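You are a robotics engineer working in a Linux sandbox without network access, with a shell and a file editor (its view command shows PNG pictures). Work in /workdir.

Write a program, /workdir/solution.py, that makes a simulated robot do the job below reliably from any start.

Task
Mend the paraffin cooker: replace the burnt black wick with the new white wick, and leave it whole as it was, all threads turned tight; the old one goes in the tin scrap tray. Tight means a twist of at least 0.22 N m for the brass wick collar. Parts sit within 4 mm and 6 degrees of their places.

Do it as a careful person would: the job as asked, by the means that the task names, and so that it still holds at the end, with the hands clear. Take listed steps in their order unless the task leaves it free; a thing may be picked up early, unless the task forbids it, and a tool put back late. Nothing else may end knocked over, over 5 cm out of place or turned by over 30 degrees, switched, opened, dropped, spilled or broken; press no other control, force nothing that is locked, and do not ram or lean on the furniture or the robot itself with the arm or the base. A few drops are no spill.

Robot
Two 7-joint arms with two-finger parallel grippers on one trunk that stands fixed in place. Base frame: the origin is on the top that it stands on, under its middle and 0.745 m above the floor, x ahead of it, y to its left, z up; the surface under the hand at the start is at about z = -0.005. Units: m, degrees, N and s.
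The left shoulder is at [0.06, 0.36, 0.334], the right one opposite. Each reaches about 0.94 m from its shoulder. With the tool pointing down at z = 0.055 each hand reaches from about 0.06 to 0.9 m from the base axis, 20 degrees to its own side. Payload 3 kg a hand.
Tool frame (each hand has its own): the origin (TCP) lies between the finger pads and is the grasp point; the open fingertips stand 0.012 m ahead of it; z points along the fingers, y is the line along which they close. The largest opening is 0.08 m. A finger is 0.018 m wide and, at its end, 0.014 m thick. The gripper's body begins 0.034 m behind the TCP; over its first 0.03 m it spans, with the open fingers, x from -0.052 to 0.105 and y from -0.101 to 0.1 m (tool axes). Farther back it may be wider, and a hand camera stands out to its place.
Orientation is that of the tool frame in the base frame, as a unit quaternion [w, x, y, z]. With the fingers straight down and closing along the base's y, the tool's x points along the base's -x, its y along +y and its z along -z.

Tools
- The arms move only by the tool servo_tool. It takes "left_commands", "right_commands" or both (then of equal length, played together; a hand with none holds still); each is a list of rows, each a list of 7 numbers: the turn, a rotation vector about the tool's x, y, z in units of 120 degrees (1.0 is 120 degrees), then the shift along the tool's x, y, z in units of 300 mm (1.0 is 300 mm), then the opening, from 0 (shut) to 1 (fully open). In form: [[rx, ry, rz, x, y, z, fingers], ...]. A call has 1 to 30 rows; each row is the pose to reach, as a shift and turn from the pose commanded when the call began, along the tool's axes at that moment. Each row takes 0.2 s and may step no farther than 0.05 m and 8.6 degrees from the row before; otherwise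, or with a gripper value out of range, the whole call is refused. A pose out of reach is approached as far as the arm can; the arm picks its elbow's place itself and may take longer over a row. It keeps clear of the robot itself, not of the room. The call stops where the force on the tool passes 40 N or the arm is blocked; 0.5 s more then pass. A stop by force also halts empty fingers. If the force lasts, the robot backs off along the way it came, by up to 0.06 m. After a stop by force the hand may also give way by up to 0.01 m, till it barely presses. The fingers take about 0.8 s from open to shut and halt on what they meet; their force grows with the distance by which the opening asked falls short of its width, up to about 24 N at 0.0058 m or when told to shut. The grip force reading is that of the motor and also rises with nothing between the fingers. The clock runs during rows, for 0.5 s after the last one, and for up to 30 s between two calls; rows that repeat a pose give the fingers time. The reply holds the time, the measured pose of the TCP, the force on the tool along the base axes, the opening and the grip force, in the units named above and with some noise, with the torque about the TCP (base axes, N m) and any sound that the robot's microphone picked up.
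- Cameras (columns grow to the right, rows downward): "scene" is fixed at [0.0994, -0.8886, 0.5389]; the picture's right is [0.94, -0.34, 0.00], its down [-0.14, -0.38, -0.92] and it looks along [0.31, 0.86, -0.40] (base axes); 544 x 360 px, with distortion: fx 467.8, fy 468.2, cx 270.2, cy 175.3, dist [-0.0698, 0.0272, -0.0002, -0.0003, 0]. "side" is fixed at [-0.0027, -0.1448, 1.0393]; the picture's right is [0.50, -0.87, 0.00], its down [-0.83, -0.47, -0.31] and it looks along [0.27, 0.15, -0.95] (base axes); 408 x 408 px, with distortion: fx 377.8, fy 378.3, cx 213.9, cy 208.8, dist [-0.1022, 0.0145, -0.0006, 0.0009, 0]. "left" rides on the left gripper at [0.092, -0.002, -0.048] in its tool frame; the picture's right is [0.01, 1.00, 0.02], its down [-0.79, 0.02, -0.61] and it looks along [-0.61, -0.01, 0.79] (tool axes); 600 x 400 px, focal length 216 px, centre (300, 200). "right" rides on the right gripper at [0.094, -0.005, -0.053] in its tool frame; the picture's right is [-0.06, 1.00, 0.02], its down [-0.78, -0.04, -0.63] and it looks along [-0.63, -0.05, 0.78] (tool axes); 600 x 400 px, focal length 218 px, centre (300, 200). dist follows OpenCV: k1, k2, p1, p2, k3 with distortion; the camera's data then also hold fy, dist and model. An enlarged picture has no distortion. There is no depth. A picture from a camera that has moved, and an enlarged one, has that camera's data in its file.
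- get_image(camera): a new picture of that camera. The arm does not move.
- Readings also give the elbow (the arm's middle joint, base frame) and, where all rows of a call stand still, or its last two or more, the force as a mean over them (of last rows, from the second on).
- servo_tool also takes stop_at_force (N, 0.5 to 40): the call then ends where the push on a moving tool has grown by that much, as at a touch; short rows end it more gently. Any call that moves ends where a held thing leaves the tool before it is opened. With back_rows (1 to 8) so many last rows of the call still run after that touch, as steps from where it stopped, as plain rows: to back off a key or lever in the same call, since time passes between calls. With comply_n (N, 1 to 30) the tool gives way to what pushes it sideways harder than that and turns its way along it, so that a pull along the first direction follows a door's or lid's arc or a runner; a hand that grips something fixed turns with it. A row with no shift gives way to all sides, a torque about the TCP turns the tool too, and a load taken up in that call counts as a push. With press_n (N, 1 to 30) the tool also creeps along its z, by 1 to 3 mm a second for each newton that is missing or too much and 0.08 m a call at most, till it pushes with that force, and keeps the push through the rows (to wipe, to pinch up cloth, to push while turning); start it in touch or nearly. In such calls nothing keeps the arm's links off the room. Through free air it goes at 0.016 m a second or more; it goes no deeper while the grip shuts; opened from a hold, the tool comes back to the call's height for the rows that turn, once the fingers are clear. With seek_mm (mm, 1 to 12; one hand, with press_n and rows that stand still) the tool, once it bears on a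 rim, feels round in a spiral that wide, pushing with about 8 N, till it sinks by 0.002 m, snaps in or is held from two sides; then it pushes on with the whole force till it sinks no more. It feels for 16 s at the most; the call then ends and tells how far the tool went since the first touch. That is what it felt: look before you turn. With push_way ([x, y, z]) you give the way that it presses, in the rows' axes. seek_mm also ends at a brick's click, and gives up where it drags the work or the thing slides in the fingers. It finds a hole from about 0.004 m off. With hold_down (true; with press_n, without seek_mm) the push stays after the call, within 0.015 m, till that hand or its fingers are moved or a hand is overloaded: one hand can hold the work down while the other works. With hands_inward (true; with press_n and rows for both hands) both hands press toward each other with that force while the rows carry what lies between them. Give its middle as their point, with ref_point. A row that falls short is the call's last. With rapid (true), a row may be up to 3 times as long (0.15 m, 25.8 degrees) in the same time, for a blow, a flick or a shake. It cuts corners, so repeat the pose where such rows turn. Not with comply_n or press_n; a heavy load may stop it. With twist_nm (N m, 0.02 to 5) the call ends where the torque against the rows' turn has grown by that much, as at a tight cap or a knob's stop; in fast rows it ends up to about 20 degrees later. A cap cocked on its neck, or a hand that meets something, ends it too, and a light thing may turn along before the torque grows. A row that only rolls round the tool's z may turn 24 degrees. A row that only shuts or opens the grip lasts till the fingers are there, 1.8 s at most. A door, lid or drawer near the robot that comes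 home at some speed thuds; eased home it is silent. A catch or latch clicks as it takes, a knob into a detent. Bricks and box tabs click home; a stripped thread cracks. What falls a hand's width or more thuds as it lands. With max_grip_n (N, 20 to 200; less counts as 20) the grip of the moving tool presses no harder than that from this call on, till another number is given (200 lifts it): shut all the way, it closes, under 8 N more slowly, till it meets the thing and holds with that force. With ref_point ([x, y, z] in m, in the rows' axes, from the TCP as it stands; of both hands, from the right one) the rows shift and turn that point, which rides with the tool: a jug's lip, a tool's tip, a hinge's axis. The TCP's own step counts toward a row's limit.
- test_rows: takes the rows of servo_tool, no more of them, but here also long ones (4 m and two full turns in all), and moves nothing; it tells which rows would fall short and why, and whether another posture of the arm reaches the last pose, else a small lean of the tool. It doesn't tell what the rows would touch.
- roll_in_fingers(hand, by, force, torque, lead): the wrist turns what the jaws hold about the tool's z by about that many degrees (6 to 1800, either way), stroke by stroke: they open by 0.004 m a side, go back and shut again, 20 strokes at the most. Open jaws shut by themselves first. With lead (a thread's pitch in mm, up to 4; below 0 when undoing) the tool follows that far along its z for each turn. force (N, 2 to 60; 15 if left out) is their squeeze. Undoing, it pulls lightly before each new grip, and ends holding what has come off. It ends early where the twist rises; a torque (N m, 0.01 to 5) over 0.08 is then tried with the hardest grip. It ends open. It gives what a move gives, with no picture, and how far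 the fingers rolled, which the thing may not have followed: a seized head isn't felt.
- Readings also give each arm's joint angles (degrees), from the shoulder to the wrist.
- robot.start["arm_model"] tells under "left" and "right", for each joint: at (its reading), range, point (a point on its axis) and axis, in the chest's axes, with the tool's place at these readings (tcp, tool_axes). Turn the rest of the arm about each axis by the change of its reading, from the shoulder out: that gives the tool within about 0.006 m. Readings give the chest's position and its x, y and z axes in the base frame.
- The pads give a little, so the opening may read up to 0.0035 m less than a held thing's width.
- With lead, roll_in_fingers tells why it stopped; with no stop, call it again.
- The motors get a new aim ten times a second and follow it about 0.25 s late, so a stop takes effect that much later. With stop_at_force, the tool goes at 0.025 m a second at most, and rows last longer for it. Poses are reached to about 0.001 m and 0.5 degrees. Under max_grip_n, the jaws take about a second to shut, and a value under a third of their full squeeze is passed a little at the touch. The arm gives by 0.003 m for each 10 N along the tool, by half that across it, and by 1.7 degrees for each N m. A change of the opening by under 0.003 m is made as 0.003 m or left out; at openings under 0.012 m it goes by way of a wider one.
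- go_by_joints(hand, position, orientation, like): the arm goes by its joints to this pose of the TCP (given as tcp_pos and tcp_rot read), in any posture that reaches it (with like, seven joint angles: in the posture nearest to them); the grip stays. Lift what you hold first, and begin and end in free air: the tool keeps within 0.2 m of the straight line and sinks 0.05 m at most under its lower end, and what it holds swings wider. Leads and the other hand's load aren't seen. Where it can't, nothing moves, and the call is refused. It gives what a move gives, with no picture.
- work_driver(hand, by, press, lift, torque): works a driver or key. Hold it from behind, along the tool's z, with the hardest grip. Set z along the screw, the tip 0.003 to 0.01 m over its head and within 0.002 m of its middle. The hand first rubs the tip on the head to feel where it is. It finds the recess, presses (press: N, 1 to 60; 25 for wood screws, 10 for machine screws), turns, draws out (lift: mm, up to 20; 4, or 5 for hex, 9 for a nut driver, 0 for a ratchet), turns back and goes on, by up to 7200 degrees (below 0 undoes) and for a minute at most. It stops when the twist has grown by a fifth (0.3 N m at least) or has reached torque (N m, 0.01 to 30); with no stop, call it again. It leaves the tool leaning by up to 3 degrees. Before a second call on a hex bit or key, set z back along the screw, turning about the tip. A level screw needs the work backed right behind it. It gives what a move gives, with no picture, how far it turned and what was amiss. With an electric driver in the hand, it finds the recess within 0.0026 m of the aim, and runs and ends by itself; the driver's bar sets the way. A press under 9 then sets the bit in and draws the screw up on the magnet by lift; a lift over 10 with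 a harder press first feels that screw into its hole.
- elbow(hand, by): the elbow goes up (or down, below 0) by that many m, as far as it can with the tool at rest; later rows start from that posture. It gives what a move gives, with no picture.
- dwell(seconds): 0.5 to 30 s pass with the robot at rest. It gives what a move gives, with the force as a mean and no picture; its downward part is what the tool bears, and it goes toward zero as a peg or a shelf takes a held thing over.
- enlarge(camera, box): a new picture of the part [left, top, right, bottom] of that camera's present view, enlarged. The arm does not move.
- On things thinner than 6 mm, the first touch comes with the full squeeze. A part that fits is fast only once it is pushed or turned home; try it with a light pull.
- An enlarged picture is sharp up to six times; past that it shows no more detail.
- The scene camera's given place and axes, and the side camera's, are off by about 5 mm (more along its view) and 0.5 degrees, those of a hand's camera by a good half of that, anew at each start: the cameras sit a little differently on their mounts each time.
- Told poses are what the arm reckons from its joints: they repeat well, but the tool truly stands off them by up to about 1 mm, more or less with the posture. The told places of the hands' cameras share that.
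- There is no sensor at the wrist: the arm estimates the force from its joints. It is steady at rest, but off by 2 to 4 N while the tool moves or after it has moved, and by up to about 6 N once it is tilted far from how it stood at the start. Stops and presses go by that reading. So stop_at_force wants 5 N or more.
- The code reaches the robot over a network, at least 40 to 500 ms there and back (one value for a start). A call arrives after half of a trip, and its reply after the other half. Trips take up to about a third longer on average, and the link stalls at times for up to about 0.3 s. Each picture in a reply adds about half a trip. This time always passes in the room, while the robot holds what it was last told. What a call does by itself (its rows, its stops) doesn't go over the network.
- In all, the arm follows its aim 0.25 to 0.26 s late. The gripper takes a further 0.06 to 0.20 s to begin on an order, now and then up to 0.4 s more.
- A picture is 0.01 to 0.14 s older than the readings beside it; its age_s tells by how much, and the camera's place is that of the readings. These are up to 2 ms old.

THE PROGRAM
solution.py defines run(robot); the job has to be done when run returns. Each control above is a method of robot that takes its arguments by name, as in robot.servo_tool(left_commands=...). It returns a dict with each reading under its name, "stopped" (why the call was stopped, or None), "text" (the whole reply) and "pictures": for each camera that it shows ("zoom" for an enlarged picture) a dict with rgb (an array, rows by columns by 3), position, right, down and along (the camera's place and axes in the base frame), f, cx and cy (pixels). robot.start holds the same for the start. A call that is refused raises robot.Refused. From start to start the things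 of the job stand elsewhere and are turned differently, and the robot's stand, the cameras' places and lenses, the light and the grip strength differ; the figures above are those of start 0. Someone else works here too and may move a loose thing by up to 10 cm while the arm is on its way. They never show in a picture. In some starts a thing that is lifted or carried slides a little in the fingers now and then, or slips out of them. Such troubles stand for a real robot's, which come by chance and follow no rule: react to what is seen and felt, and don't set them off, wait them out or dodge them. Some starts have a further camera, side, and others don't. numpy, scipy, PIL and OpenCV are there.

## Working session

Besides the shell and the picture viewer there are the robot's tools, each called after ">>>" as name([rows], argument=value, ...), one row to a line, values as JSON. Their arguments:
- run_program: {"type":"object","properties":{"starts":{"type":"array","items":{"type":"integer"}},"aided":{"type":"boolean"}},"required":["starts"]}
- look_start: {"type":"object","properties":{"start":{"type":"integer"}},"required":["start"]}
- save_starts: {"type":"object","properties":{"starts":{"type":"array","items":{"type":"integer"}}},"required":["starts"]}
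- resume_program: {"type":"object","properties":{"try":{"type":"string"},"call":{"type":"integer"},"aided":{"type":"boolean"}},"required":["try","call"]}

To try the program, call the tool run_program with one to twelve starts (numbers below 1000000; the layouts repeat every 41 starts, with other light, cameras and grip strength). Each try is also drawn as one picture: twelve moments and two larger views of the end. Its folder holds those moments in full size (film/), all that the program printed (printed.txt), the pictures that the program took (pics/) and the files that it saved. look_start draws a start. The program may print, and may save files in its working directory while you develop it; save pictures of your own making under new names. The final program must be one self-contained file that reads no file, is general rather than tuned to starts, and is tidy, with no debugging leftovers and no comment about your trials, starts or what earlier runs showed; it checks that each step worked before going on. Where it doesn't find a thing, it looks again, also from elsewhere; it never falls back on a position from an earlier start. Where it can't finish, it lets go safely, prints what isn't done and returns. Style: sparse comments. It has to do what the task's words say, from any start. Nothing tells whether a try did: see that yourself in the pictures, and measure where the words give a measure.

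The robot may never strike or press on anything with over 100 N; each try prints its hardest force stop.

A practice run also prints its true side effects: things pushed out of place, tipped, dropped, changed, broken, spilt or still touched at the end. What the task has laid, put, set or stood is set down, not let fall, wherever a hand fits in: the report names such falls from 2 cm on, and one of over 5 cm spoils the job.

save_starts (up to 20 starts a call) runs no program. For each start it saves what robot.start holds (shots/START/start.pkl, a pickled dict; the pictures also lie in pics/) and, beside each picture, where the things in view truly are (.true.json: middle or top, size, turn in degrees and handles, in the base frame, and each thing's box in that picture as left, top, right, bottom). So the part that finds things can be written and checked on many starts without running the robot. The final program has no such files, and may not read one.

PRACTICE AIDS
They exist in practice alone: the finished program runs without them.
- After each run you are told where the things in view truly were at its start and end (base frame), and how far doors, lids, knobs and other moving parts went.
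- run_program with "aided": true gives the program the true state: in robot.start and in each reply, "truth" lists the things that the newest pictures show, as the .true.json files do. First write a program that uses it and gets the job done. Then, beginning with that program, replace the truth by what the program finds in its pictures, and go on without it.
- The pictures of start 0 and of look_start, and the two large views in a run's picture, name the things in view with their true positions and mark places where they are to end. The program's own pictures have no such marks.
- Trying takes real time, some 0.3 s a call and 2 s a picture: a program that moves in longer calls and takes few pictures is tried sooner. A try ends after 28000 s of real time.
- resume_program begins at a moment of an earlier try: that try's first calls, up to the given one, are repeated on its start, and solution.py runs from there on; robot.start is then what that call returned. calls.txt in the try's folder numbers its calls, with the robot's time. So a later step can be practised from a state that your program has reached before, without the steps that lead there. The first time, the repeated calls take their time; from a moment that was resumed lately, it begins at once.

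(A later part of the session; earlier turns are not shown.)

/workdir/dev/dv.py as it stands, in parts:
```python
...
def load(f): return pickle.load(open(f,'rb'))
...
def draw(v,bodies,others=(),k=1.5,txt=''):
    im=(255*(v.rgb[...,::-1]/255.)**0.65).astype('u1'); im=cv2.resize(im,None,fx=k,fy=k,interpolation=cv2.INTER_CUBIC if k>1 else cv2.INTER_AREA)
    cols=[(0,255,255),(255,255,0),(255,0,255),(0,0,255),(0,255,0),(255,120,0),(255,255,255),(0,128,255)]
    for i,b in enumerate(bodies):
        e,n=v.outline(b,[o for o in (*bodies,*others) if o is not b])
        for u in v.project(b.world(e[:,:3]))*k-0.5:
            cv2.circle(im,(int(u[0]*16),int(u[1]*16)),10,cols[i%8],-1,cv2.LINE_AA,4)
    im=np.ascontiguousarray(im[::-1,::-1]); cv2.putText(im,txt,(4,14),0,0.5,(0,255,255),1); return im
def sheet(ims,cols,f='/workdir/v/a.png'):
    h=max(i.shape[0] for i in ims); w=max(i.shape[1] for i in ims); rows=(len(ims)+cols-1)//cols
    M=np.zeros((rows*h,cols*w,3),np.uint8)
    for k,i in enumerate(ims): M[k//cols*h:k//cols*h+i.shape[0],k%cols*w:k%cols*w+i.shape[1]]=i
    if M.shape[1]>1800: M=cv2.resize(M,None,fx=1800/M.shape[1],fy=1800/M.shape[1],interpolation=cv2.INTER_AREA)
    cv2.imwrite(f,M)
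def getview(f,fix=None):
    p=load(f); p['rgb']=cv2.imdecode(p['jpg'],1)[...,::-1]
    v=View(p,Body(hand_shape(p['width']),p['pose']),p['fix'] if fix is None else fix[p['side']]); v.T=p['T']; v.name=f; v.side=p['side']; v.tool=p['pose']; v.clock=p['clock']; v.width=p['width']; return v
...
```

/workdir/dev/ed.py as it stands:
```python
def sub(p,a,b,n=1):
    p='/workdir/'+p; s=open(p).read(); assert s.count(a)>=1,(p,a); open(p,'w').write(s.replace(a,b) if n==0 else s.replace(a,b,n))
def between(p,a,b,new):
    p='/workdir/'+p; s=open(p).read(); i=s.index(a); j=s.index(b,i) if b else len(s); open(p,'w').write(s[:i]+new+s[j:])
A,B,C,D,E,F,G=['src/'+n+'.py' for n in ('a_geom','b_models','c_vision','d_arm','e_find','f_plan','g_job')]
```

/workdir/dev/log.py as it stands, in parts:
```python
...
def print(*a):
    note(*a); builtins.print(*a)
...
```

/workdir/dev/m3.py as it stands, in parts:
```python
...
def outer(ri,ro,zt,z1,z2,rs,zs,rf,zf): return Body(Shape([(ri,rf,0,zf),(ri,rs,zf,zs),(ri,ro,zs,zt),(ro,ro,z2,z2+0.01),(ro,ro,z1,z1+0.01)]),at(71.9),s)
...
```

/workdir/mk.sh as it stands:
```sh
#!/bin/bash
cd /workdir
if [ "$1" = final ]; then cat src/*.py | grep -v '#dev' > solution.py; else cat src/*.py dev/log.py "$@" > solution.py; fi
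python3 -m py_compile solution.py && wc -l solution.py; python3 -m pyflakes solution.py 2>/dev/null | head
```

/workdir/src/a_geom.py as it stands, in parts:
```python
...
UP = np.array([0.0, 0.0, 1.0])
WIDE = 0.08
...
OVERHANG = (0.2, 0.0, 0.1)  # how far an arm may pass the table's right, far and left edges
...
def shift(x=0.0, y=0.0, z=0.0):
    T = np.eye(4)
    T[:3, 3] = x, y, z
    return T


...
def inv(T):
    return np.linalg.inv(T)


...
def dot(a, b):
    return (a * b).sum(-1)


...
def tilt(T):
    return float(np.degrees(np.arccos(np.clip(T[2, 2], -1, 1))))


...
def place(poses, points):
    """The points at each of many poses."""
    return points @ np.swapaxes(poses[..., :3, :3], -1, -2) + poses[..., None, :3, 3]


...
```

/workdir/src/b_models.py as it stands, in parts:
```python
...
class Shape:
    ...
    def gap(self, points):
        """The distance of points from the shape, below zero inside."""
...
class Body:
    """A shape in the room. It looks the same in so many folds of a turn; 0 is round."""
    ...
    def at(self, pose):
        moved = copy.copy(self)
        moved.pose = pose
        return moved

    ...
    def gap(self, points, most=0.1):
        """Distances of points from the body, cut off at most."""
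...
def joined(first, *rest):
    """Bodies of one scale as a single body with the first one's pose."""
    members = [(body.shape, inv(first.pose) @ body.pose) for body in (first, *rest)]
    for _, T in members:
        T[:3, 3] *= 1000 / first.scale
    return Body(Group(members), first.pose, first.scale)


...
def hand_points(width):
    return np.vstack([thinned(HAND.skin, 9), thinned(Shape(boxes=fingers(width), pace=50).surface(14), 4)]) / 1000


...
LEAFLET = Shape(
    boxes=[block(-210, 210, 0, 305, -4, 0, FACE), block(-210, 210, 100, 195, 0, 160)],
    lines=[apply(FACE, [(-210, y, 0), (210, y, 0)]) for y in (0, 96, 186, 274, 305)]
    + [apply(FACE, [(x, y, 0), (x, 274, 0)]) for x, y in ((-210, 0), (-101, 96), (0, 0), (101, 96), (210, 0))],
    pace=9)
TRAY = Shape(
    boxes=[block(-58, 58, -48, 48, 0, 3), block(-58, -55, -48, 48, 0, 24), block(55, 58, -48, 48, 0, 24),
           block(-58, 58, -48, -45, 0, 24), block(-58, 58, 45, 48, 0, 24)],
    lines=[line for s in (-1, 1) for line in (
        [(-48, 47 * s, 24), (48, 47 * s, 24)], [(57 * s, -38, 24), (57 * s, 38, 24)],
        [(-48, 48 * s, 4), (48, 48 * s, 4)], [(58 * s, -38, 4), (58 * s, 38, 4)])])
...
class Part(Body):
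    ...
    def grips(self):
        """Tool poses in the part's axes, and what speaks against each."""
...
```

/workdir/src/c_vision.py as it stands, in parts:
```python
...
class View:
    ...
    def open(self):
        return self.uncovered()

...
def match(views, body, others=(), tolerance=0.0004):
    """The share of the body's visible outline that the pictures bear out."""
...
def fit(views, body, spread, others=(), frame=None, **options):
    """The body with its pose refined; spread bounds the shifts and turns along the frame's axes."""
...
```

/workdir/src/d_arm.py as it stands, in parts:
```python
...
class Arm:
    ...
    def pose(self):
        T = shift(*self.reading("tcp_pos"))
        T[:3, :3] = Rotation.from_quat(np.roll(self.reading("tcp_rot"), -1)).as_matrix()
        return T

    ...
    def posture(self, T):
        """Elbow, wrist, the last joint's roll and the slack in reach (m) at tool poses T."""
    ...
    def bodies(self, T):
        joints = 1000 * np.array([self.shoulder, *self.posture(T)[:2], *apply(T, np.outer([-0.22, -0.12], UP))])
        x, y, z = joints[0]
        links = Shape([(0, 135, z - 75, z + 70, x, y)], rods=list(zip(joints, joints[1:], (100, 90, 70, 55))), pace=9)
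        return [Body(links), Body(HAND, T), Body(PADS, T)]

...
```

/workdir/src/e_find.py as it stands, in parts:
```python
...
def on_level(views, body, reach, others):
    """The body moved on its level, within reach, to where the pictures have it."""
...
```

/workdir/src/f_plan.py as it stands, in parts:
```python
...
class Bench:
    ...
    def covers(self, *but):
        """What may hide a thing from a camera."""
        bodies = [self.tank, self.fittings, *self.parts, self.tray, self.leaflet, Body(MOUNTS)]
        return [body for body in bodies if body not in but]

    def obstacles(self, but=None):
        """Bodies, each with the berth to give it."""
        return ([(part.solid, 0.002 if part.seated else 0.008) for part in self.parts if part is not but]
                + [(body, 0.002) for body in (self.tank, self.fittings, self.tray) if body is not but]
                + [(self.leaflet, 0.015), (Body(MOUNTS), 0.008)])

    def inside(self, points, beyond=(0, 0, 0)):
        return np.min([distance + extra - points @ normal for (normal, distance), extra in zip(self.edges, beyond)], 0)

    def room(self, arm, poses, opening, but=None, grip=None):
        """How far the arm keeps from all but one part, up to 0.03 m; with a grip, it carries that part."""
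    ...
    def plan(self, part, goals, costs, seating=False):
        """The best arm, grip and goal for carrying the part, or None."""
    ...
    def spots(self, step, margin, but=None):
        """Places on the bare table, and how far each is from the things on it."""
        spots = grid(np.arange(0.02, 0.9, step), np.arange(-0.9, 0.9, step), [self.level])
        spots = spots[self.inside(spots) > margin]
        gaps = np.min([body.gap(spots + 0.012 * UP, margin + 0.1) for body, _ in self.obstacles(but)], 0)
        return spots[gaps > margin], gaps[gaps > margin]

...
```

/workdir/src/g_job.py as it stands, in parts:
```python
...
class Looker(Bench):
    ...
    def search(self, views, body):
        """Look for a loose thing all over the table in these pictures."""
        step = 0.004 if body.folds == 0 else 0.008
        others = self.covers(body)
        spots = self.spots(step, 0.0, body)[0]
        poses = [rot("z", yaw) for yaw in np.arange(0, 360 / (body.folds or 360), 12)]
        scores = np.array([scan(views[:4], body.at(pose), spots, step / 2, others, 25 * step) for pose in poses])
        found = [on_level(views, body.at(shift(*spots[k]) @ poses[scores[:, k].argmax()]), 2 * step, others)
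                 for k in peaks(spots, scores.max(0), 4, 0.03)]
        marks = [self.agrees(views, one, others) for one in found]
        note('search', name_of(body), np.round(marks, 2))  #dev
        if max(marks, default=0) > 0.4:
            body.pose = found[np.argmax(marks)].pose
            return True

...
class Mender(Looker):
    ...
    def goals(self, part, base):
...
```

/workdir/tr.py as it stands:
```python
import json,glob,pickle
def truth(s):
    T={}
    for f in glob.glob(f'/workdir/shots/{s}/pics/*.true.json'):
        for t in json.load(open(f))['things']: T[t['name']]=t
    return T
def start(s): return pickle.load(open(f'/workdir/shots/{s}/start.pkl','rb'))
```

```bash
cd /workdir && export OMP_NUM_THREADS=1 OPENBLAS_NUM_THREADS=1 && cat > dev/st.py <<'E'
# rebuild the bench from a logged state
from dv import *
def note(*a): print(*a)
def name_of(b): return None if b is None else getattr(b,'name',None) or ('tray' if b.shape is TRAY else 'tank')
class Fake(Arm):
    def __init__(s,side,rd):
        s.side=side; s.readings=rd; m=rd['arm_model'][side]; s.shoulder=np.add(rd['chest position'],m['point'][0])
        s.mid_roll=np.mean(m['range'][6])*np.sign(np.dot(m['axis'][6],m['tool_axes'][2])); s.opening=WIDE; s.aim=s.pose
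def bench(run,n=None):
    d=load(sorted(glob.glob('/workdir/runs/%s/s*.pkl'%run))[-1] if n is None else '/workdir/runs/%s/s%03d.pkl'%(run,n))
    b=Mender([Fake(h,d['readings']) for h in ('left','right')])
    for x in (b.tank,b.fittings): x.pose=d['tank']; x.scale=d['scale']
    for p,(T,seated,yaw) in zip(b.parts,d['parts']): p.pose,p.seated,p.yaw,p.scale=T,seated,yaw,d['scale']
    b.tray.pose,b.tray.scale=d['tray'],d['trayscale']; b.leaflet=Body(LEAFLET,*d['leaflet']); b.edges=d['edges']
    b.load=next((p for p in b.parts if p.name==d['load']),None); b.grip=d['grip']; b.arm=[a for a in b.arms if a.side==d['arm']][0]
    for k,(a,f) in enumerate(zip(b.arms,d['fix'])):
        a.fix=f; a.idle=a.bodies(a.pose); a.mount=getview('/workdir/runs/%s/v%03d.pkl'%(run,k+1)).mount
    return b
def why(b,arm,T,opening,but=None,laden=False):
    cloud=hand_points(opening)
    if laden: cloud=np.vstack([cloud,b.load.at(inv(b.grip)).skin])
    poses=T[None]; points=place(poses,cloud); elbow,wrist,roll,sl=arm.posture(poses)
    links=np.concatenate([np.linspace(elbow,wrist,5,axis=1),place(poses,np.outer([-0.13,-0.23],UP))],1); girth=np.array([0.085]*5+[0.055,0.06])
    r=[(b.inside(points,OVERHANG).min(),'wall'),((b.inside(links,OVERHANG)-girth).min(),'wallL'),(sl[0],'slack'),(points[...,2].min()-b.level,'table')]
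    names={id(v):k for k,v in globals().items() if isinstance(v,Shape)}
    for body,berth in b.obstacles(but)+[(x,0.02) for o in b.arms if o is not arm for x in o.idle]:
        nm=names.get(id(body.shape),'arm'); g=body.gap(points)[0]; r.append((g.min()-berth,nm+str((cloud[g.argmin()]*1000).round().astype(int))))
        g=(body.gap(links,0.15)-girth)[0]; r.append((g.min()-berth,nm+'L%d'%g.argmin()))
    return ' '.join('%s %.0f'%(n,v*1000) for v,n in sorted(r)[:3])
E
cd dev && python3 - <<'E'
from st import *
b=bench('014_start15'); p=b.burnt; G,c=p.grips()
print(b.tray.pose[:3,3],b.tank.pose[:3,3],b.leaflet.pose[:3,3],[(q.name,q.pose[:2,3]) for q in b.parts])
for nm,P in (('from',p.pose),('to',b.tray.pose@shift(z=0.0035))):
  for a in b.arms:
    ok=np.where(a.posture(P@G)[3]>0)[0]; r=b.room(a,(P@G)[ok],p.opening,p) if len(ok) else []
    print(nm,a.side,len(ok),[(round(180-tilt(G[k])),why(b,a,P@G[k],p.opening,p)) for k in ok[np.argsort(r)[::-1][:2]]])
t=time.time(); r=b.plan(p,*b.goals(p,b.tray)); print(r and (r[0].side,180-tilt(r[1])),time.time()-t)
E
grep -h "search" ../runs/014_start15/log.txt; python3 -c "
import sys; sys.path.insert(0,'/workdir')
from tr import *
print(truth(15)['tin scrap tray'])"
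```

```text
[ 0.1266  0.3087 -0.005 ] [ 0.3935 -0.2117 -0.005 ] [ 0.5622 -0.104  -0.0014] [('pot stand', array([ 0.4946, -0.4507])), ('flame spreader', array([ 0.3705, -0.627 ])), ('casing', array([ 0.2694, -0.4011])), ('outer sleeve', array([ 0.1956, -0.1502])), ('inner sleeve', array([ 0.4694, -0.0507])), ('collar', array([0.445, 0.05 ])), ('burnt wick', array([ 0.3935, -0.2117])), ('new wick', array([ 0.3313, -0.0014]))]
from left 184 [(49, 'TANK[  0 -26   2] 9 slack 31 LEAFLETL6 36'), (49, 'TANK[  0 -26   2] 9 FITTINGS[ 9 26 12] 39 HANDL0 45')]
from right 165 [(49, 'TANK[  0 -26   2] 9 STAND_HULL[ -36  -92 -134] 12 FITTINGS[  9 -26  12] 34'), (49, 'TANK[ 0 26  2] 9 FITTINGS[  0 -40  12] 19 STAND_HULLL5 20')]
to left 0 []
to right 179 [(49, 'MOUNTS[113  16 -37] -33 armL3 -21 TRAY[-52  -8 -36] -1'), (42, 'armL3 -37 MOUNTS[113  16 -37] -33 TRAY[-33 -47 -34] 7')]
None 2.5407886505126953
search new wick [0.68 0.26 0.2  0.23]
search tray [0.63 0.65 0.26 0.18]
{'name': 'tin scrap tray', 'centre': [0.329, 0.154, 0.008], 'size': [0.12, 0.095, 0.025], 'yaw': -68.0, 'tilt': 0, 'foot_top_z': [-0.004, 0.021]}
```

```bash
cd /workdir/dev && python3 - <<'E'
from ed import *
sub(G,"spots = self.spots(step, 0.0, body)[0]","spots = self.spots(step, 0.035 if body is self.tray else 0.012, body)[0]")
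E
cd .. && ./mk.sh
```

```text
1546 solution.py
```

>>> run_program(starts=[15,2,8,27], aided=true)

```text
start 15: the program ran to its end; ended at 234 s after 101 calls; force stops 0; side effects: none; picture: runs/016_start15/film.png
truly, at the start (base frame, m): green paraffin cooker tank middle [0.396, -0.217, 0.04], turned -131.0 degrees; new white wick middle [0.332, -0.001, 0.011], turned -94.0 degrees; flanged outer sleeve middle [0.396, -0.217, 0.101], turned -131.0 degrees; orange burner casing middle [0.396, -0.217, 0.102], turned -131.0 degrees; flame spreader middle [0.396, -0.217, 0.142], turned -131.0 degrees; black pot stand middle [0.396, -0.217, 0.109], turned -131.0 degrees; brass wick collar middle [0.396, -0.217, 0.056], turned -131.0 degrees; tin scrap tray top [0.329, 0.154, 0.0], turned -68.0 degrees; paraffin cooker leaflet middle [0.654, -0.105, 0.123], turned -91.0 degrees; tin scrap tray middle [0.329, 0.154, 0.008], turned -68.0 degrees
truly, at the end (base frame, m): green paraffin cooker tank middle [0.396, -0.217, 0.04], turned -131.0 degrees; new white wick middle [0.332, -0.001, 0.011], turned -94.0 degrees; narrow inner sleeve middle [0.396, -0.217, 0.106], turned -131.0 degrees; flanged outer sleeve middle [0.396, -0.217, 0.101], turned -131.0 degrees; orange burner casing middle [0.42, -0.489, 0.053], turned -132.0 degrees; flame spreader middle [0.47, -0.024, 0.008], turned -91.0 degrees; black pot stand middle [0.497, -0.449, 0.06], turned 180.0 degrees; brass wick collar middle [0.396, -0.217, 0.056], turned -131.0 degrees; tin scrap tray top [0.329, 0.154, 0.0], turned -68.0 degrees; paraffin cooker leaflet middle [0.654, -0.105, 0.123], turned -91.0 degrees
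Again casing Lost [] ['lower', 'go', 'move', 'play', 'send'] 183
Not done: a part is nowhere to be seen.

start 2: the program ran to its end; ended at 705 s after 313 calls; force stops 0; side effects: none; picture: runs/016_start2/film.png
truly, at the start (base frame, m): green paraffin cooker tank middle [0.306, -0.185, 0.041], turned -109.0 degrees; new white wick middle [0.137, 0.073, 0.01], turned 161.0 degrees; flanged outer sleeve middle [0.306, -0.185, 0.105], turned -109.0 degrees; orange burner casing middle [0.306, -0.185, 0.106], turned -109.0 degrees; flame spreader middle [0.306, -0.185, 0.149], turned -109.0 degrees; black pot stand middle [0.306, -0.185, 0.114], turned -109.0 degrees; brass wick collar middle [0.306, -0.185, 0.058], turned -109.0 degrees; tin scrap tray top [0.268, 0.127, -0.002], turned 148.0 degrees; paraffin cooker leaflet middle [0.583, -0.155, 0.122], turned -93.0 degrees
truly, at the end (base frame, m): green paraffin cooker tank middle [0.298, -0.172, 0.041], turned -103.0 degrees; new white wick middle [0.298, -0.172, 0.069], turned -148.0 degrees; narrow inner sleeve middle [0.145, -0.099, 0.028], turned -91.0 degrees; flanged outer sleeve middle [0.396, 0.0, 0.031], turned -81.0 degrees; orange burner casing middle [0.57, 0.225, 0.029], turned -60.0 degrees; flame spreader middle [0.544, -0.474, 0.007], turned -149.0 degrees; black pot stand middle [0.345, -0.451, 0.063], turned -135.0 degrees; brass wick collar middle [0.298, -0.172, 0.06], turned 97.0 degrees; burnt black wick middle [0.269, 0.124, 0.014], turned -81.0 degrees; tin scrap tray top [0.268, 0.127, -0.002], turned 148.0 degrees; tin scrap tray middle [0.268, 0.127, 0.006], turned 148.0 degrees; paraffin cooker leaflet middle [0.583, -0.155, 0.122], turned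 -93.0 degrees
Again collar Again ['tank'] ['tighten', 'regrip', 'see'] 617
Again collar Again [] ['lower'] 658
Again collar Again ['tank'] ['tighten', 'regrip', 'see'] 686
Not done: no hand can move the collar.

start 8: the program crashed; ended at 1536 s after 871 calls; force stops 0; side effects: the hand isn't clear of wick new; picture: runs/016_start8/film.png
truly, at the start (base frame, m): green paraffin cooker tank middle [0.229, -0.183, 0.038], turned -118.0 degrees; new white wick middle [0.257, -0.011, 0.009], turned -33.0 degrees; flanged outer sleeve middle [0.229, -0.183, 0.1], turned -118.0 degrees; orange burner casing middle [0.229, -0.183, 0.101], turned -118.0 degrees; flame spreader middle [0.229, -0.183, 0.141], turned -118.0 degrees; black pot stand middle [0.229, -0.183, 0.108], turned -118.0 degrees; brass wick collar middle [0.229, -0.183, 0.055], turned -118.0 degrees; tin scrap tray top [0.291, 0.097, -0.002], turned -114.0 degrees; paraffin cooker leaflet middle [0.6, -0.157, 0.137], turned -85.0 degrees; tin scrap tray middle [0.291, 0.097, 0.006], turned -114.0 degrees
truly, at the end (base frame, m): green paraffin cooker tank middle [0.202, -0.166, 0.038], turned -169.0 degrees; new white wick middle [0.202, -0.166, 0.065], turned -87.0 degrees; narrow inner sleeve middle [0.396, -0.15, 0.026], turned -105.0 degrees; flanged outer sleeve middle [0.42, -0.276, 0.029], turned -105.0 degrees; orange burner casing middle [0.595, 0.2, 0.027], turned -60.0 degrees; flame spreader middle [0.37, -0.05, 0.006], turned -105.0 degrees; black pot stand middle [0.319, -0.425, 0.059], turned -180.0 degrees; brass wick collar middle [0.202, -0.166, 0.055], turned -51.0 degrees; burnt black wick middle [0.295, 0.095, 0.013], turned -113.0 degrees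; tin scrap tray top [0.291, 0.097, -0.002], turned -114.0 degrees; tin scrap tray middle [0.291, 0.097, 0.006], turned -114.0 degrees; paraffin cooker leaflet middle [0.6, -0.157, 0.137], turned -85.0 degrees
Traceback (most recent call last):
  File "solution.py", line 1472, in run
    mender.mend()
    ~~~~~~~~~~~^^
  File "solution.py", line 1464, in mend
    self.bring(part, self.tank)
    ~~~~~~~~~~^^^^^^^^^^^^^^^^^
  File "solution.py", line 1386, in bring
    self.tighten()
    ~~~~~~~~~~~~^^
  File "solution.py", line 1455, in tighten
    self.regrip(high, max(arm.pose[2, 3], lowest))
    ~~~~~~~~~~~^^^^^^^^^^^^^^^^^^^^^^^^^^^^^^^^^^^
  File "solution.py", line 1407, in regrip
    if arm.roll(arm.yaw - yaw, 22, height - arm.pose[2, 3], stop_at_force=15):
       ~~~~~~~~^^^^^^^^^^^^^^^^^^^^^^^^^^^^^^^^^^^^^^^^^^^^^^^^^^^^^^^^^^^^^^
  File "solution.py", line 782, in roll
    stopped = self.send(steps, **options)
  File "solution.py", line 1540, in _send2
    return _send(self, steps, **o)
  File "solution.py", line 746, in send
    stopped = self.call("servo_tool", **{f"{self.side}_commands": rows}, **options)["stopped"]
              ~~~~~~~~~^^^^^^^^^^^^^^^^^^^^^^^^^^^^^^^^^^^^^^^^^^^^^^^^^^^^^^^^^^^^
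  File "solution.py", line 1522, in _call2
    r = _call(self, name, **a)
  File "solution.py", line 676, in call
    reply = getattr(self.robot, name)(**arguments)
Refused: row 1 steps farther than a row can; nothing moved

start 27: the program crashed; ended at 1015 s after 679 calls; force stops 0; side effects: wick collar is still touched; picture: runs/016_start27/film.png
truly, at the start (base frame, m): green paraffin cooker tank middle [0.295, -0.097, 0.04], turned -98.0 degrees; new white wick middle [0.286, 0.055, 0.011], turned 23.0 degrees; flanged outer sleeve middle [0.295, -0.097, 0.101], turned -98.0 degrees; orange burner casing middle [0.295, -0.097, 0.102], turned -98.0 degrees; flame spreader middle [0.295, -0.097, 0.142], turned -98.0 degrees; black pot stand middle [0.295, -0.097, 0.109], turned -98.0 degrees; brass wick collar middle [0.295, -0.097, 0.057], turned -98.0 degrees; tin scrap tray top [0.33, 0.2, 0.0], turned 72.0 degrees; paraffin cooker leaflet middle [0.598, 0.035, 0.127], turned -70.0 degrees; tin scrap tray middle [0.33, 0.2, 0.008], turned 72.0 degrees
truly, at the end (base frame, m): green paraffin cooker tank middle [0.282, -0.067, 0.04], turned 118.0 degrees; new white wick middle [0.282, -0.067, 0.067], turned -129.0 degrees; narrow inner sleeve middle [0.446, -0.025, 0.028], turned -74.0 degrees; flanged outer sleeve middle [0.345, -0.501, 0.031], turned 165.0 degrees; orange burner casing middle [0.47, 0.35, 0.029], turned -45.0 degrees; flame spreader middle [0.646, -0.377, 0.008], turned -150.0 degrees; black pot stand middle [0.446, -0.3, 0.061], turned -135.0 degrees; brass wick collar middle [0.282, -0.067, 0.057], turned -52.0 degrees; tin scrap tray top [0.33, 0.2, 0.0], turned 72.0 degrees; tin scrap tray middle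 [0.33, 0.2, 0.008], turned 72.0 degrees; paraffin cooker leaflet middle [0.598, 0.035, 0.127], turned -70.0 degrees
Traceback (most recent call last):
  File "solution.py", line 1472, in run
    mender.mend()
    ~~~~~~~~~~~^^
  File "solution.py", line 1464, in mend
    self.bring(part, self.tank)
    ~~~~~~~~~~^^^^^^^^^^^^^^^^^
  File "solution.py", line 1386, in bring
    self.tighten()
    ~~~~~~~~~~~~^^
  File "solution.py", line 1455, in tighten
    self.regrip(high, max(arm.pose[2, 3], lowest))
    ~~~~~~~~~~~^^^^^^^^^^^^^^^^^^^^^^^^^^^^^^^^^^^
  File "solution.py", line 1407, in regrip
    if arm.roll(arm.yaw - yaw, 22, height - arm.pose[2, 3], stop_at_force=15):
       ~~~~~~~~^^^^^^^^^^^^^^^^^^^^^^^^^^^^^^^^^^^^^^^^^^^^^^^^^^^^^^^^^^^^^^
  File "solution.py", line 782, in roll
    stopped = self.send(steps, **options)
  File "solution.py", line 1540, in _send2
    return _send(self, steps, **o)
  File "solution.py", line 746, in send
    stopped = self.call("servo_tool", **{f"{self.side}_commands": rows}, **options)["stopped"]
              ~~~~~~~~~^^^^^^^^^^^^^^^^^^^^^^^^^^^^^^^^^^^^^^^^^^^^^^^^^^^^^^^^^^^^
  File "solution.py", line 1522, in _call2
    r = _call(self, name, **a)
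  File "solution.py", line 676, in call
    reply = getattr(self.robot, name)(**arguments)
Refused: row 1 steps farther than a row can; nothing moved
```

```bash
cd /workdir && sed -n '/== collar tank/,$p' runs/016_start27/log.txt | sed -n '/^down/,$p' | grep -vE "w 6[45]\.[0-9] 0" | sed 's/lean [^F]*//; s/ el .*sl [0-9.-]*//; s/tilt 0 //' | cut -c1-150 | head -70
```

```text
down collar [-0.351 -0.03   2.532] 0.12 
     523.3 l n18 [297.3 -99.9  65.3] yaw -207.4 F [ 0.1 -5.4  8.6] tz 0.05 w 52.5 44 twist_nm=0.3
     524.1 l n 1 [297.  -99.2  65.3] yaw -207.4 F [ 0.8 -5.3  0. ] tz 0.12 w 52.5 44 
stroke 109.86 None
  see v57 tank m 0.59 moved [-2.1  1.1] -0.93 err [-0.8  0.6] z 1.2 yaw -0.3 tankyaw -98 rel -75 cz [0.05, 0.069]
     530.6 l n 1 [294.2 -96.9  64.4] yaw -8.1 F [-1.9 -1.1  0.1] tz 0.16 w 52.5 44 
     537.6 l n30 [296.4 -97.3  63.9] yaw -197.7 F [4.3 0.1 9.8] tz 0.19 w 52.5 44 twist_nm=0.3
     538.3 l n 1 [295.6 -97.1  64. ] yaw -197.8 F [ 3.2 -1.3 -0.6] tz 0.25 w 52.5 44 
stroke 299.55 None
  see v58 tank m 0.56 moved [-1.4  1.8] 0.36 err [-1.3  0.3] z 1.2 yaw -0.9 tankyaw -97 rel 93 cz [0.049, 0.069]
     545.0 l n 1 [291.5 -95.7  63.4] yaw -8.0 F [-1.7 -4.6 -0.5] tz 0.19 w 53.6 44 
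     551.5 l n30 [294.4 -96.7  62.8] yaw -198.2 F [ 3.5 -4.9  8.5] tz -0.09 w 53.6 44 twist_nm=0.3
     552.3 l n 1 [293.7 -96.   62.6] yaw -198.2 F [ 2.4 -4.8  0.3] tz -0.16 w 53.6 44 
stroke 489.71 None
  see v59 tank m 0.55 moved [-2.4  0.5] 0.77 err [-0.7 -0.1] z 1.2 yaw -1.2 tankyaw -96 rel -97 cz [0.049, 0.068]
     558.6 l n 1 [290.  -95.4  62.5] yaw -8.5 F [ 0.4 -3.7 -1.4] tz 0.00 w 53.8 44 
      ! stopped in row 18 (left hand): the torque grew by the amount asked
     564.3 l n30 [291.9 -94.1  62.3] yaw -112.3 F [-0.9 -1.1 -0.6] tz 0.36 w 53.8 44 twist_nm=0.3
     565.1 l n 1 [291.9 -94.1  62.3] yaw -112.4 F [-0.8 -1.6 -1. ] tz 0.37 w 53.8 44 
stroke 593.65 stopped in row 18 (left hand): the torque grew by the amount asked; the commanded pose is now the measured one
  see v60 tank m 0.56 moved [-0.1  0.1] 0.03 err [-0.8  0. ] z 1.2 yaw -1.1 tankyaw -96 rel 159 cz [0.048, 0.068]
     570.4 l n 1 [290.6 -95.3  62.3] yaw -8.6 F [-0.6 -2.6  0.8] tz -0.01 w 52.8 44 
     578.2 l n28 [290.8 -95.   62.1] yaw -38.3 F [-4.4  4.6 15.9] tz 0.36 w 52.8 44 twist_nm=0.55
     579.0 l n 1 [290.8 -95.   62.1] yaw -38.3 F [-1.9 -0.4  3.1] tz 0.38 w 52.8 44 
stroke 623.33 False
  see v61 tank m 0.57 moved [0.1 0.4] 0.07 err [-1.7  0.4] z 1.2 yaw -1.1 tankyaw -96 rel 129 cz [0.048, 0.067]
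     582.7 l n 1 [290.1 -94.6  62.3] yaw -8.5 F [-1.2 -2.6 -0.6] tz 0.01 w 53.8 44 
      ! stopped in row 8 (left hand): the torque grew by the amount asked
     585.2 l n30 [290.6 -93.8  62. ] yaw -40.6 F [-0.6 -1.9 -0.6] tz 0.36 w 53.8 44 twist_nm=0.3
     586.0 l n 1 [290.6 -93.8  62. ] yaw -40.6 F [-1.6 -0.6  1.2] tz 0.42 w 53.8 43 
stroke 655.45 stopped in row 8 (left hand): the torque grew by the amount asked; the commanded pose is now the measured one
  see v62 tank m 0.57 moved [0.2 0.3] 0.18 err [-1.5  0.7] z 1.2 yaw -0.9 tankyaw -96 rel 97 cz [0.048, 0.067]
     590.7 l n 1 [290.4 -94.8  62.5] yaw -8.1 F [-0.9 -3.   0.4] tz 0.19 w 52.8 43 
     597.2 l n28 [290.8 -94.5  62.1] yaw -38.1 F [-2.7  3.6 13.3] tz 0.07 w 52.8 43 twist_nm=0.55
     598.0 l n 1 [290.8 -94.5  62.1] yaw -38.1 F [-0.9  0.8  3.1] tz 0.14 w 52.8 42 
stroke 685.36 False
  see v63 tank m 0.57 moved [-0.1  0.1] -0.15 err [-1.6  0.8] z 1.2 yaw -1.0 tankyaw -96 rel 68 cz [0.048, 0.067]
     603.2 l n 1 [290.3 -94.2  61.1] yaw -8.1 F [-2.1 -0.9 -0.2] tz 0.11 w 53.0 44 
      ! stopped in row 21 (left hand): the torque grew by the amount asked
     609.2 l n30 [292.2 -93.7  60.7] yaw -129.1 F [-1.9 -1.5  1.6] tz 0.16 w 53.0 44 twist_nm=0.3
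     610.0 l n 1 [292.2 -93.7  60.7] yaw -129.2 F [-1.3 -2.4  0.7] tz 0.22 w 53.0 43 
stroke 806.39 stopped in row 21 (left hand): the torque grew by the amount asked; the commanded pose is now the measured one
  see v64 tank m 0.57 moved [0.2 0.4] 0.15 err [-1.5  0.2] z 1.2 yaw -0.9 tankyaw -96 rel -53 cz [0.047, 0.067]
     615.5 l n 1 [290.4 -93.6  61.7] yaw -8.0 F [-0.9 -3.   0.8] tz 0.09 w 53.3 44 
     621.7 l n28 [290.8 -93.1  61.4] yaw -38.1 F [-3.6  2.8 12.6] tz 0.26 w 53.0 43 twist_nm=0.55
     622.5 l n 1 [290.8 -93.1  61.4] yaw -38.1 F [-1.1 -2.   1.2] tz 0.25 w 53.0 43 
stroke 836.44 False
  see v65 tank m 0.58 moved [0.1 0.7] 0.05 err [-1.3  0.9] z 1.2 yaw -0.8 tankyaw -96 rel -84 cz [0.047, 0.067]
     627.0 l n 1 [290.6 -93.2  61.2] yaw -8.6 F [ 0.6 -4.9 -0.6] tz 0.04 w 53.3 45 
      ! stopped in row 15 (left hand): the torque grew by the amount asked
     630.5 l n30 [291.5 -92.2  60.8] yaw -84.9 F [-1.  -3.2  1.1] tz 0.31 w 53.3 44 twist_nm=0.3
     631.2 l n 1 [291.1 -92.   60.8] yaw -85.1 F [-1.5 -2.2  0. ] tz 0.30 w 53.3 44 
stroke 912.89 stopped in row 15 (left hand): the torque grew by the amount asked; the commanded pose is now the measured one
  see v66 tank m 0.47 moved [-0.6  0.5] -0.07 err [-1.   0.4] z 1.2 yaw -0.9 tankyaw -96 rel -160 cz [0.047, 0.066]
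     637.9 l n 1 [289.8 -92.6  61.9] yaw -8.1 F [-0.2 -2.5  0. ] tz 0.02 w 53.0 44 
     647.7 l n28 [290.4 -93.6  61. ] yaw -37.6 F [-3.7  0.7  9.2] tz 0.09 w 52.5 42 twist_nm=0.55
     648.5 l n 1 [290.1 -93.1  61. ] yaw -38.1 F [-2.1 -2.6  4.8] tz 0.51 w 52.5 42 
stroke 942.82 False
  see v67 tank m 0.56 moved [1.9 2.8] -8.22 err [-1.1  1.1] z 1.2 yaw 0.9 tankyaw -106 rel -169 cz [0.047, 0.066]
     653.8 l n 1 [292.3 -89.9  61.8] yaw -8.4 F [-1.4 -1.6  1.4] tz 0.25 w 53.6 43 
      ! stopped in row 4 (left hand): the torque grew by the amount asked
     655.0 l n30 [292.  -89.7  61.3] yaw -8.9 F [-2.5 -0.9 -0.7] tz 0.04 w 53.3 43 twist_nm=0.3
     655.8 l n 1 [292.  -89.7  61.3] yaw -8.9 F [-2.7 -0.9 -0.7] tz -0.01 w 53.3 42 
stroke 943.39 stopped in row 4 (left hand): the torque grew by the amount asked; the commanded pose is now the measured one
  see v68 tank m 0.58 moved [-0.6  0.7] 0.54 err [-0.7  0.8] z 1.2 yaw -0.6 tankyaw -104 rel -169 cz [0.047, 0.066]
     660.5 l n 1 [291.6 -89.5  62.5] yaw -7.7 F [-0.9 -1.   2.7] tz 0.24 w 53.3 44 
      ! stopped in row 9 (left hand): the torque grew by the amount asked
     663.6 l n28 [291.4 -89.8  61. ] yaw -12.7 F [ 1.5 -3.9 -1.5] tz 0.14 w 52.8 41 twist_nm=0.55
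     664.3 l n 1 [291.2 -89.8  61. ] yaw -12.7 F [-1.5  0.3  1. ] tz -0.09 w 52.8 42 
stroke 948.45 False
```

```bash
cd /workdir && tail -14 runs/016_start15/log.txt | cut -c1-200; ls runs/016_start15/v*.pkl | tail -7; grep -n "see v.* m 0\.[0-2]" runs/016_start2/log.txt | cut -c1-100
```

```text
     195.9 r n 1 [ 427.2 -190.4  306.1] yaw 0.1 lean 0.1 36.1 F [0.  1.5 0.4] tz 0.17 w 79.8 0 el 0.00 sl 0.09 
     199.5 r n14 [ 423.9 -249.3  306.4] yaw -90.3 lean 0.1 36.3 F [-2.4  1.8  0.6] tz -0.23 w 79.8 0 el 0.06 sl 0.04 
     200.3 r n 1 [ 424.2 -248.7  305.7] yaw -90.2 lean 0.2 36.3 F [-3.4  1.6  1. ] tz -0.17 w 79.8 0 el 0.06 sl 0.04 
search casing [0.04 0.15 0.18 0.15]
     213.5 r n18 [ 252.3 -588.9  594.6] yaw -50.1 lean 0.0 0.0 F [ 0.4  0.3 -1. ] tz 0.02 w 79.8 0 el 0.06 sl 0.11 
     214.3 r n 1 [ 252.7 -588.8  594.4] yaw -50.1 lean 0.1 -0.0 F [ 0.3  0.3 -1. ] tz 0.02 w 79.8 0 el 0.06 sl 0.11 
     220.9 l n30 [ 415.3 -181.9  307.5] yaw -59.9 lean 0.0 18.0 F [1.4 0.2 0.2] tz 0.05 w 80.1 0 el 0.04 sl 0.04 
     224.7 l n15 [ 444.8 -149.4  298.8] yaw 29.9 lean 0.1 35.8 F [ 1.8 -0.5  0. ] tz -0.16 w 80.1 0 el 0.03 sl 0.05 
     230.7 l n26 [ 431.8 -237.2  307.9] yaw -150.1 lean 0.2 17.6 F [ 0.7  1.  -0.3] tz -0.08 w 80.1 0 el 0.07 sl 0.06 
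      ! left hand out of reach, approached as far as the arm can: row 1
     232.5 l n 1 [ 431.8 -237.3  308. ] yaw -150.0 lean -0.0 18.2 F [ 0.7 -1.6 -1.6] tz -0.13 w 80.1 0 el 0.06 sl 0.06 
      ! left hand out of reach, approached as far as the arm can: row 1
search casing [0.22 0.26 0.18 0.16]
Not done: a part is nowhere to be seen.
runs/016_start15/v021.pkl
runs/016_start15/v022.pkl
runs/016_start15/v023.pkl
runs/016_start15/v024.pkl
runs/016_start15/v025.pkl
runs/016_start15/v026.pkl
runs/016_start15/v027.pkl
298:  see v60 tank m 0.29 moved [0.4 0.6] -0.27 err [-1.3 -0.3] z 2.3 yaw 0.6 tilt 0 tankyaw -107 re
```

```bash
cd /workdir && sed -n '/== casing/,/Again/p' runs/016_start15/log.txt | cut -c1-170 | tail -12; cd runs; ls 016_start15/film | tr '\n' ' '; python3 - <<'E'
import sys; sys.path.insert(0,'/workdir/dev')
from dv import *
ims=[draw(getview('016_start15/v%03d.pkl'%k),[],k=1) for k in (22,24,25)]
ims+=[cv2.imread('016_start%s.jpg'%k) for k in ('27/o058','2/o060','8/o060','27/o042','2/o042','8/o042')]
sheet(ims,3)
E
```

```text
     165.4 r n11 [ 363.2 -257.3  167.5] yaw 49.4 lean -0.0 6.9 F [ 0.9  2.9 -0.2] tz 0.02 w 80.1 0 el 0.04 sl 0.03 
     166.2 r n 1 [ 362.3 -256.5  168.6] yaw 49.4 lean -0.0 6.9 F [ 0.8  2.1 -0.6] tz 0.03 w 80.1 0 el 0.04 sl 0.03 
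  see v21 tank m 0.73 moved [0.2 0.5] -0.56 err [0.2 0. ] z -1.2 yaw -0.2 tilt 0 tankyaw -131 rel 0 cz [0.047, 0.066]
     167.9 r n 1 [ 362.3 -256.5  168.5] yaw 49.4 lean -0.0 6.9 F [ 0.7  2.1 -0.5] tz 0.03 w 21.7 0 el 0.04 sl 0.03 
     169.5 r n 5 [ 361.6 -256.4  157.9] yaw 48.3 lean -0.0 7.0 F [-1.8  0.2 -0.4] tz 0.20 w 21.7 0 el 0.04 sl 0.03 stop_at_force=9
     172.0 r n10 [ 361.9 -255.9  123.7] yaw 48.3 lean -0.0 7.0 F [-0.8  0.6  0.9] tz 0.00 w 21.7 0 el 0.02 sl 0.03 stop_at_force=9
     173.2 r n 1 [ 361.9 -255.8  123.7] yaw 48.4 lean -0.0 7.0 F [-0.8  0.8  1.1] tz 0.01 w 5.3 35 el 0.02 sl 0.03 
     178.0 r n21 [ 361.9 -256.3  213.7] yaw 48.3 lean -0.1 7.1 F [ 0.2  1.8 -2.2] tz -0.04 w 5.6 35 el 0.05 sl 0.05 stop_at_force=25
     179.6 r n 2 [ 361.5 -256.5  220.1] yaw 48.3 lean -0.1 7.1 F [ 0.1  2.1 -1.7] tz 0.13 w 5.6 35 el 0.05 sl 0.05 
      ! stopped in row 16 (right hand): the held thing left the tool
     183.1 r n20 [ 365.2 -552.6  219.2] yaw 10.1 lean -0.5 6.9 F [ 0.5  1.4 -1. ] tz 0.02 w 0.0 27 el 0.01 sl 0.08 
Again casing Lost [] ['lower', 'go', 'move', 'play', 'send'] 183
00_0s.png 01_19s.png 02_34s.png 03_53s.png 04_94s.png 05_109s.png 06_122s.png 07_139s.png 08_156s.png 09_187s.png 10_214s.png 11_234s.png 
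```

View /workdir/v/a.png

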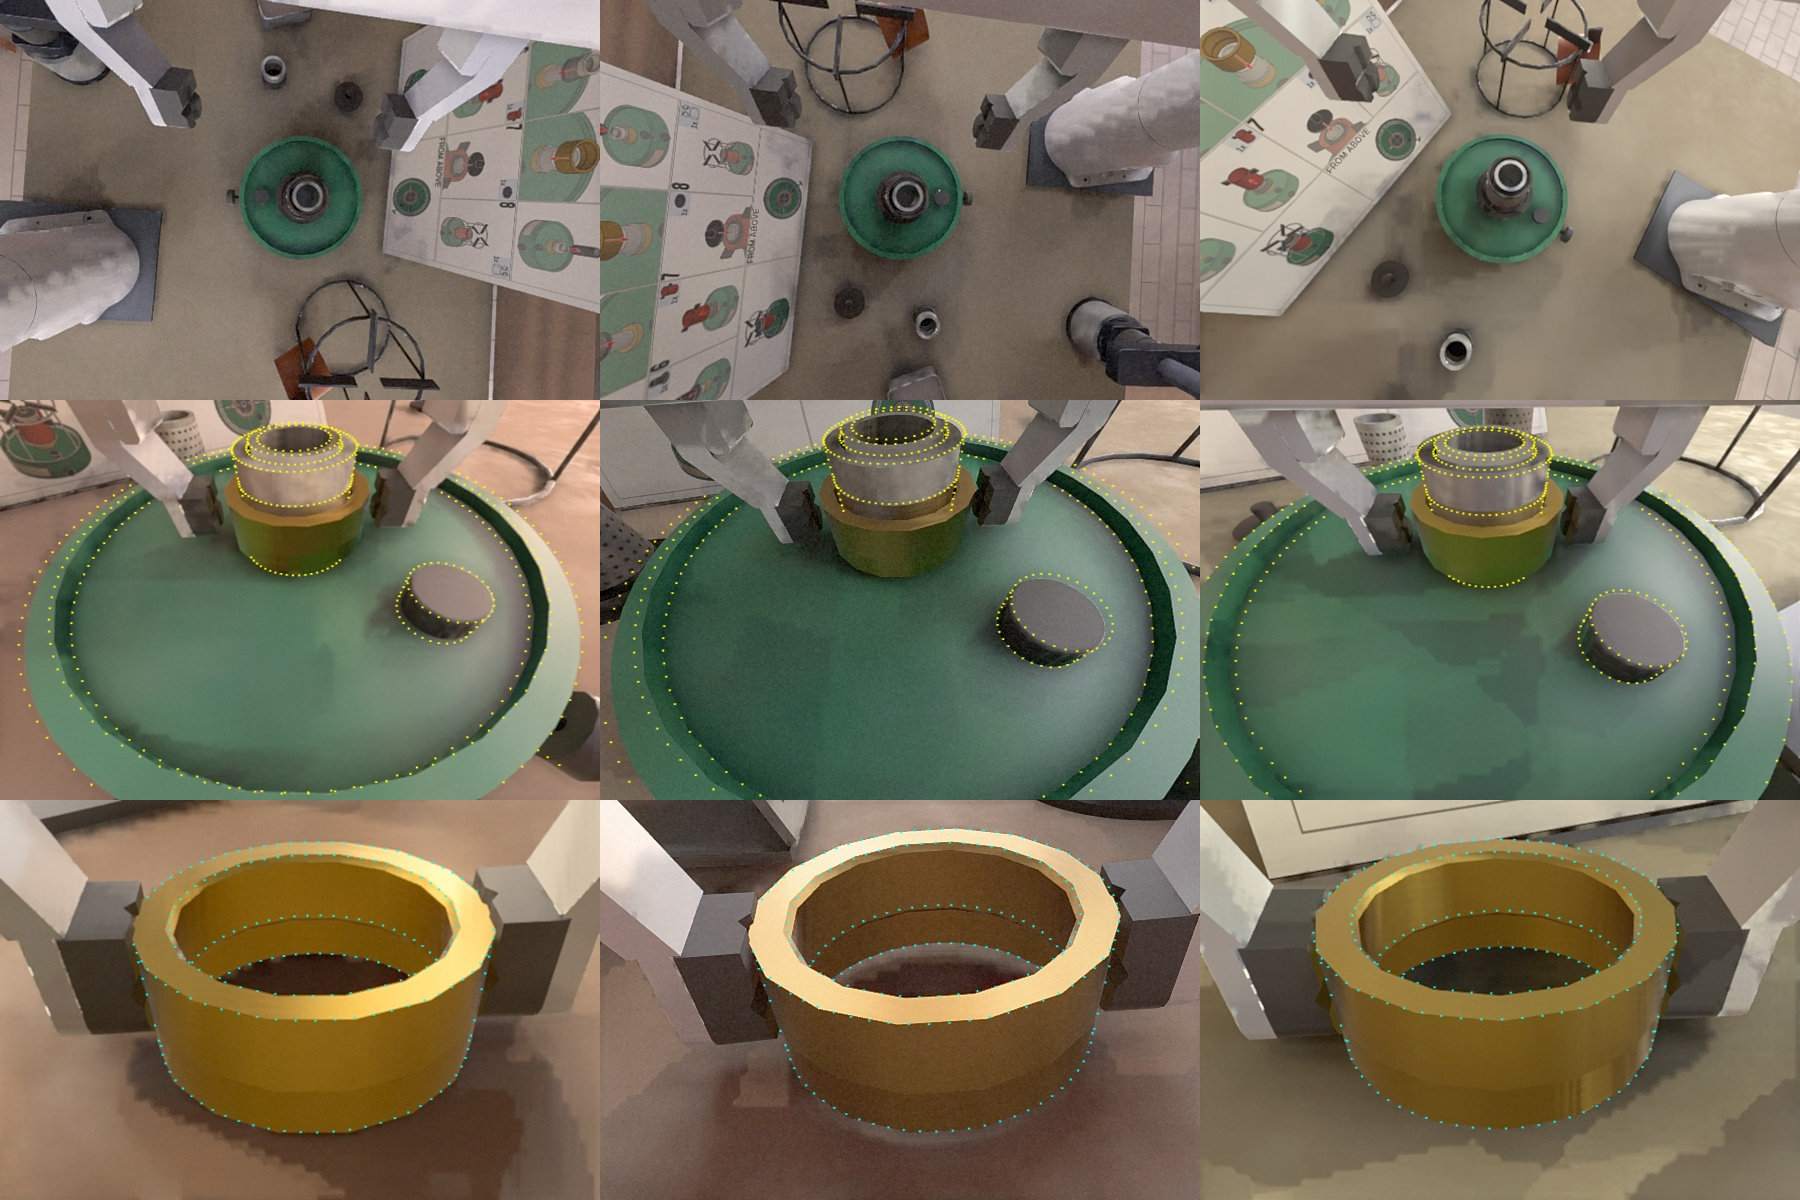

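```bash
cd /workdir/dev && export OMP_NUM_THREADS=1 OPENBLAS_NUM_THREADS=1 && cat > m4.py <<'E'
import re; from st import *
sys.path.insert(0,'/workdir'); from tr import truth
for run in sys.argv[1:]:
    n=int(run.split('start')[1]); log=open('../runs/%s/log.txt'%run).read()
    ks=[int(k) for k in re.findall(r'see v(\d+) tank',log)][:26]
    t=truth(n)['green paraffin cooker tank']; b=bench(run,ks[0]); print(run,'true',t['size'],t['foot_top_z'],'mine',round(b.level,4),round(b.tank.scale,4))
    out=[]
    for k in ks:
        b=bench(run,k); v=getview('../runs/%s/v%03d.pkl'%(run,k)); W=joined(*b.built); oth=b.covers(*b.built)
        W=on_level([v],W,0.004,oth)
        F=fit([v],W,(0.002,0.002,0.003,0,0,1),oth,reaches=(0.003,0.002,0.0015,0.001,0.0006))
        out.append('%s%d %.2f>%.2f dz%.1f'%(v.side[0],v.tool[2,3]*1000,match([v],W,oth),match([v],F,oth),(F.pose-W.pose)[2,3]*1000))
    print(' | '.join(out))
E
python3 m4.py 016_start27 016_start2 & python3 m4.py 016_start8 > /tmp/o8; wait; cat /tmp/o8
```

```text
016_start27 true [0.195, 0.195, 0.087] [-0.004, 0.084] mine -0.0028 0.9706
r209 0.73>0.74 dz-0.9 | r187 0.84>0.84 dz-0.1 | l169 0.86>0.86 dz-0.2 | r170 0.82>0.82 dz-0.3 | r171 0.86>0.87 dz-0.5 | l102 0.85>0.87 dz-0.5 | l61 0.70>0.72 dz-0.2 | l62 0.68>0.73 dz-0.3 | l63 0.58>0.72 dz-0.8 | l65 0.66>0.73 dz-0.4 | l66 0.62>0.74 dz-0.7 | l66 0.64>0.71 dz-0.7 | l117 0.81>0.81 dz-0.3 | r130 0.83>0.85 dz-1.0 | r116 0.82>0.85 dz-1.0 | r127 0.83>0.85 dz-1.1 | l121 0.82>0.82 dz-0.4 | l106 0.81>0.82 dz-0.7 | l64 0.59>0.69 dz-0.6 | l63 0.56>0.69 dz-0.7 | l61 0.55>0.67 dz-0.7 | l62 0.56>0.69 dz-0.7 | l62 0.57>0.68 dz-0.6 | l61 0.57>0.66 dz-0.6 | l60 0.57>0.67 dz-0.7 | l61 0.57>0.67 dz-0.7
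016_start2 true [0.206, 0.206, 0.092] [-0.005, 0.087] mine -0.0027 1.0236
r220 0.77>0.77 dz-0.3 | r198 0.85>0.85 dz-0.4 | l177 0.77>0.77 dz-0.5 | l177 0.71>0.73 dz-0.7 | l179 0.77>0.78 dz-0.5 | l104 0.55>0.71 dz-1.4 | l64 0.34>0.63 dz-1.7 | l65 0.38>0.60 dz-1.4 | l67 0.40>0.61 dz-1.3 | l68 0.37>0.63 dz-1.5 | l68 0.36>0.65 dz-1.9 | l69 0.37>0.61 dz-1.7 | l121 0.60>0.71 dz-1.4 | l136 0.73>0.74 dz-0.7 | l124 0.69>0.73 dz-1.1 | l135 0.75>0.78 dz-1.1 | l125 0.62>0.69 dz-1.2 | l111 0.58>0.68 dz-1.3 | l70 0.34>0.61 dz-1.5 | l66 0.33>0.56 dz-1.3 | l67 0.32>0.55 dz-1.3 | l65 0.29>0.52 dz-1.5 | l128 0.44>0.58 dz-1.9 | l141 0.40>0.45 dz-1.4 | l131 0.33>0.39 dz-1.4 | l84 -0.03>-0.02 dz0.2
016_start8 true [0.197, 0.197, 0.088] [-0.006, 0.082] mine -0.0074 0.9878
r209 0.69>0.69 dz0.0 | l185 0.84>0.84 dz0.2 | l166 0.81>0.84 dz0.7 | l168 0.79>0.79 dz0.2 | l169 0.87>0.87 dz0.3 | l97 0.82>0.83 dz0.2 | l57 0.66>0.74 dz0.6 | l57 0.64>0.70 dz0.5 | l59 0.64>0.73 dz0.5 | l61 0.59>0.71 dz0.7 | l62 0.68>0.74 dz0.4 | l64 0.66>0.72 dz0.5 | l113 0.83>0.83 dz0.4 | l126 0.80>0.81 dz0.5 | l112 0.79>0.82 dz0.5 | l123 0.86>0.86 dz0.2 | l118 0.79>0.79 dz0.3 | l102 0.81>0.83 dz0.3 | l61 0.58>0.63 dz0.7 | l60 0.56>0.63 dz0.7 | l59 0.55>0.62 dz0.6 | l57 0.53>0.62 dz0.6 | l57 0.51>0.62 dz0.7 | l58 0.55>0.62 dz0.7 | l58 0.55>0.63 dz0.5 | l58 0.56>0.64 dz0.6
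```

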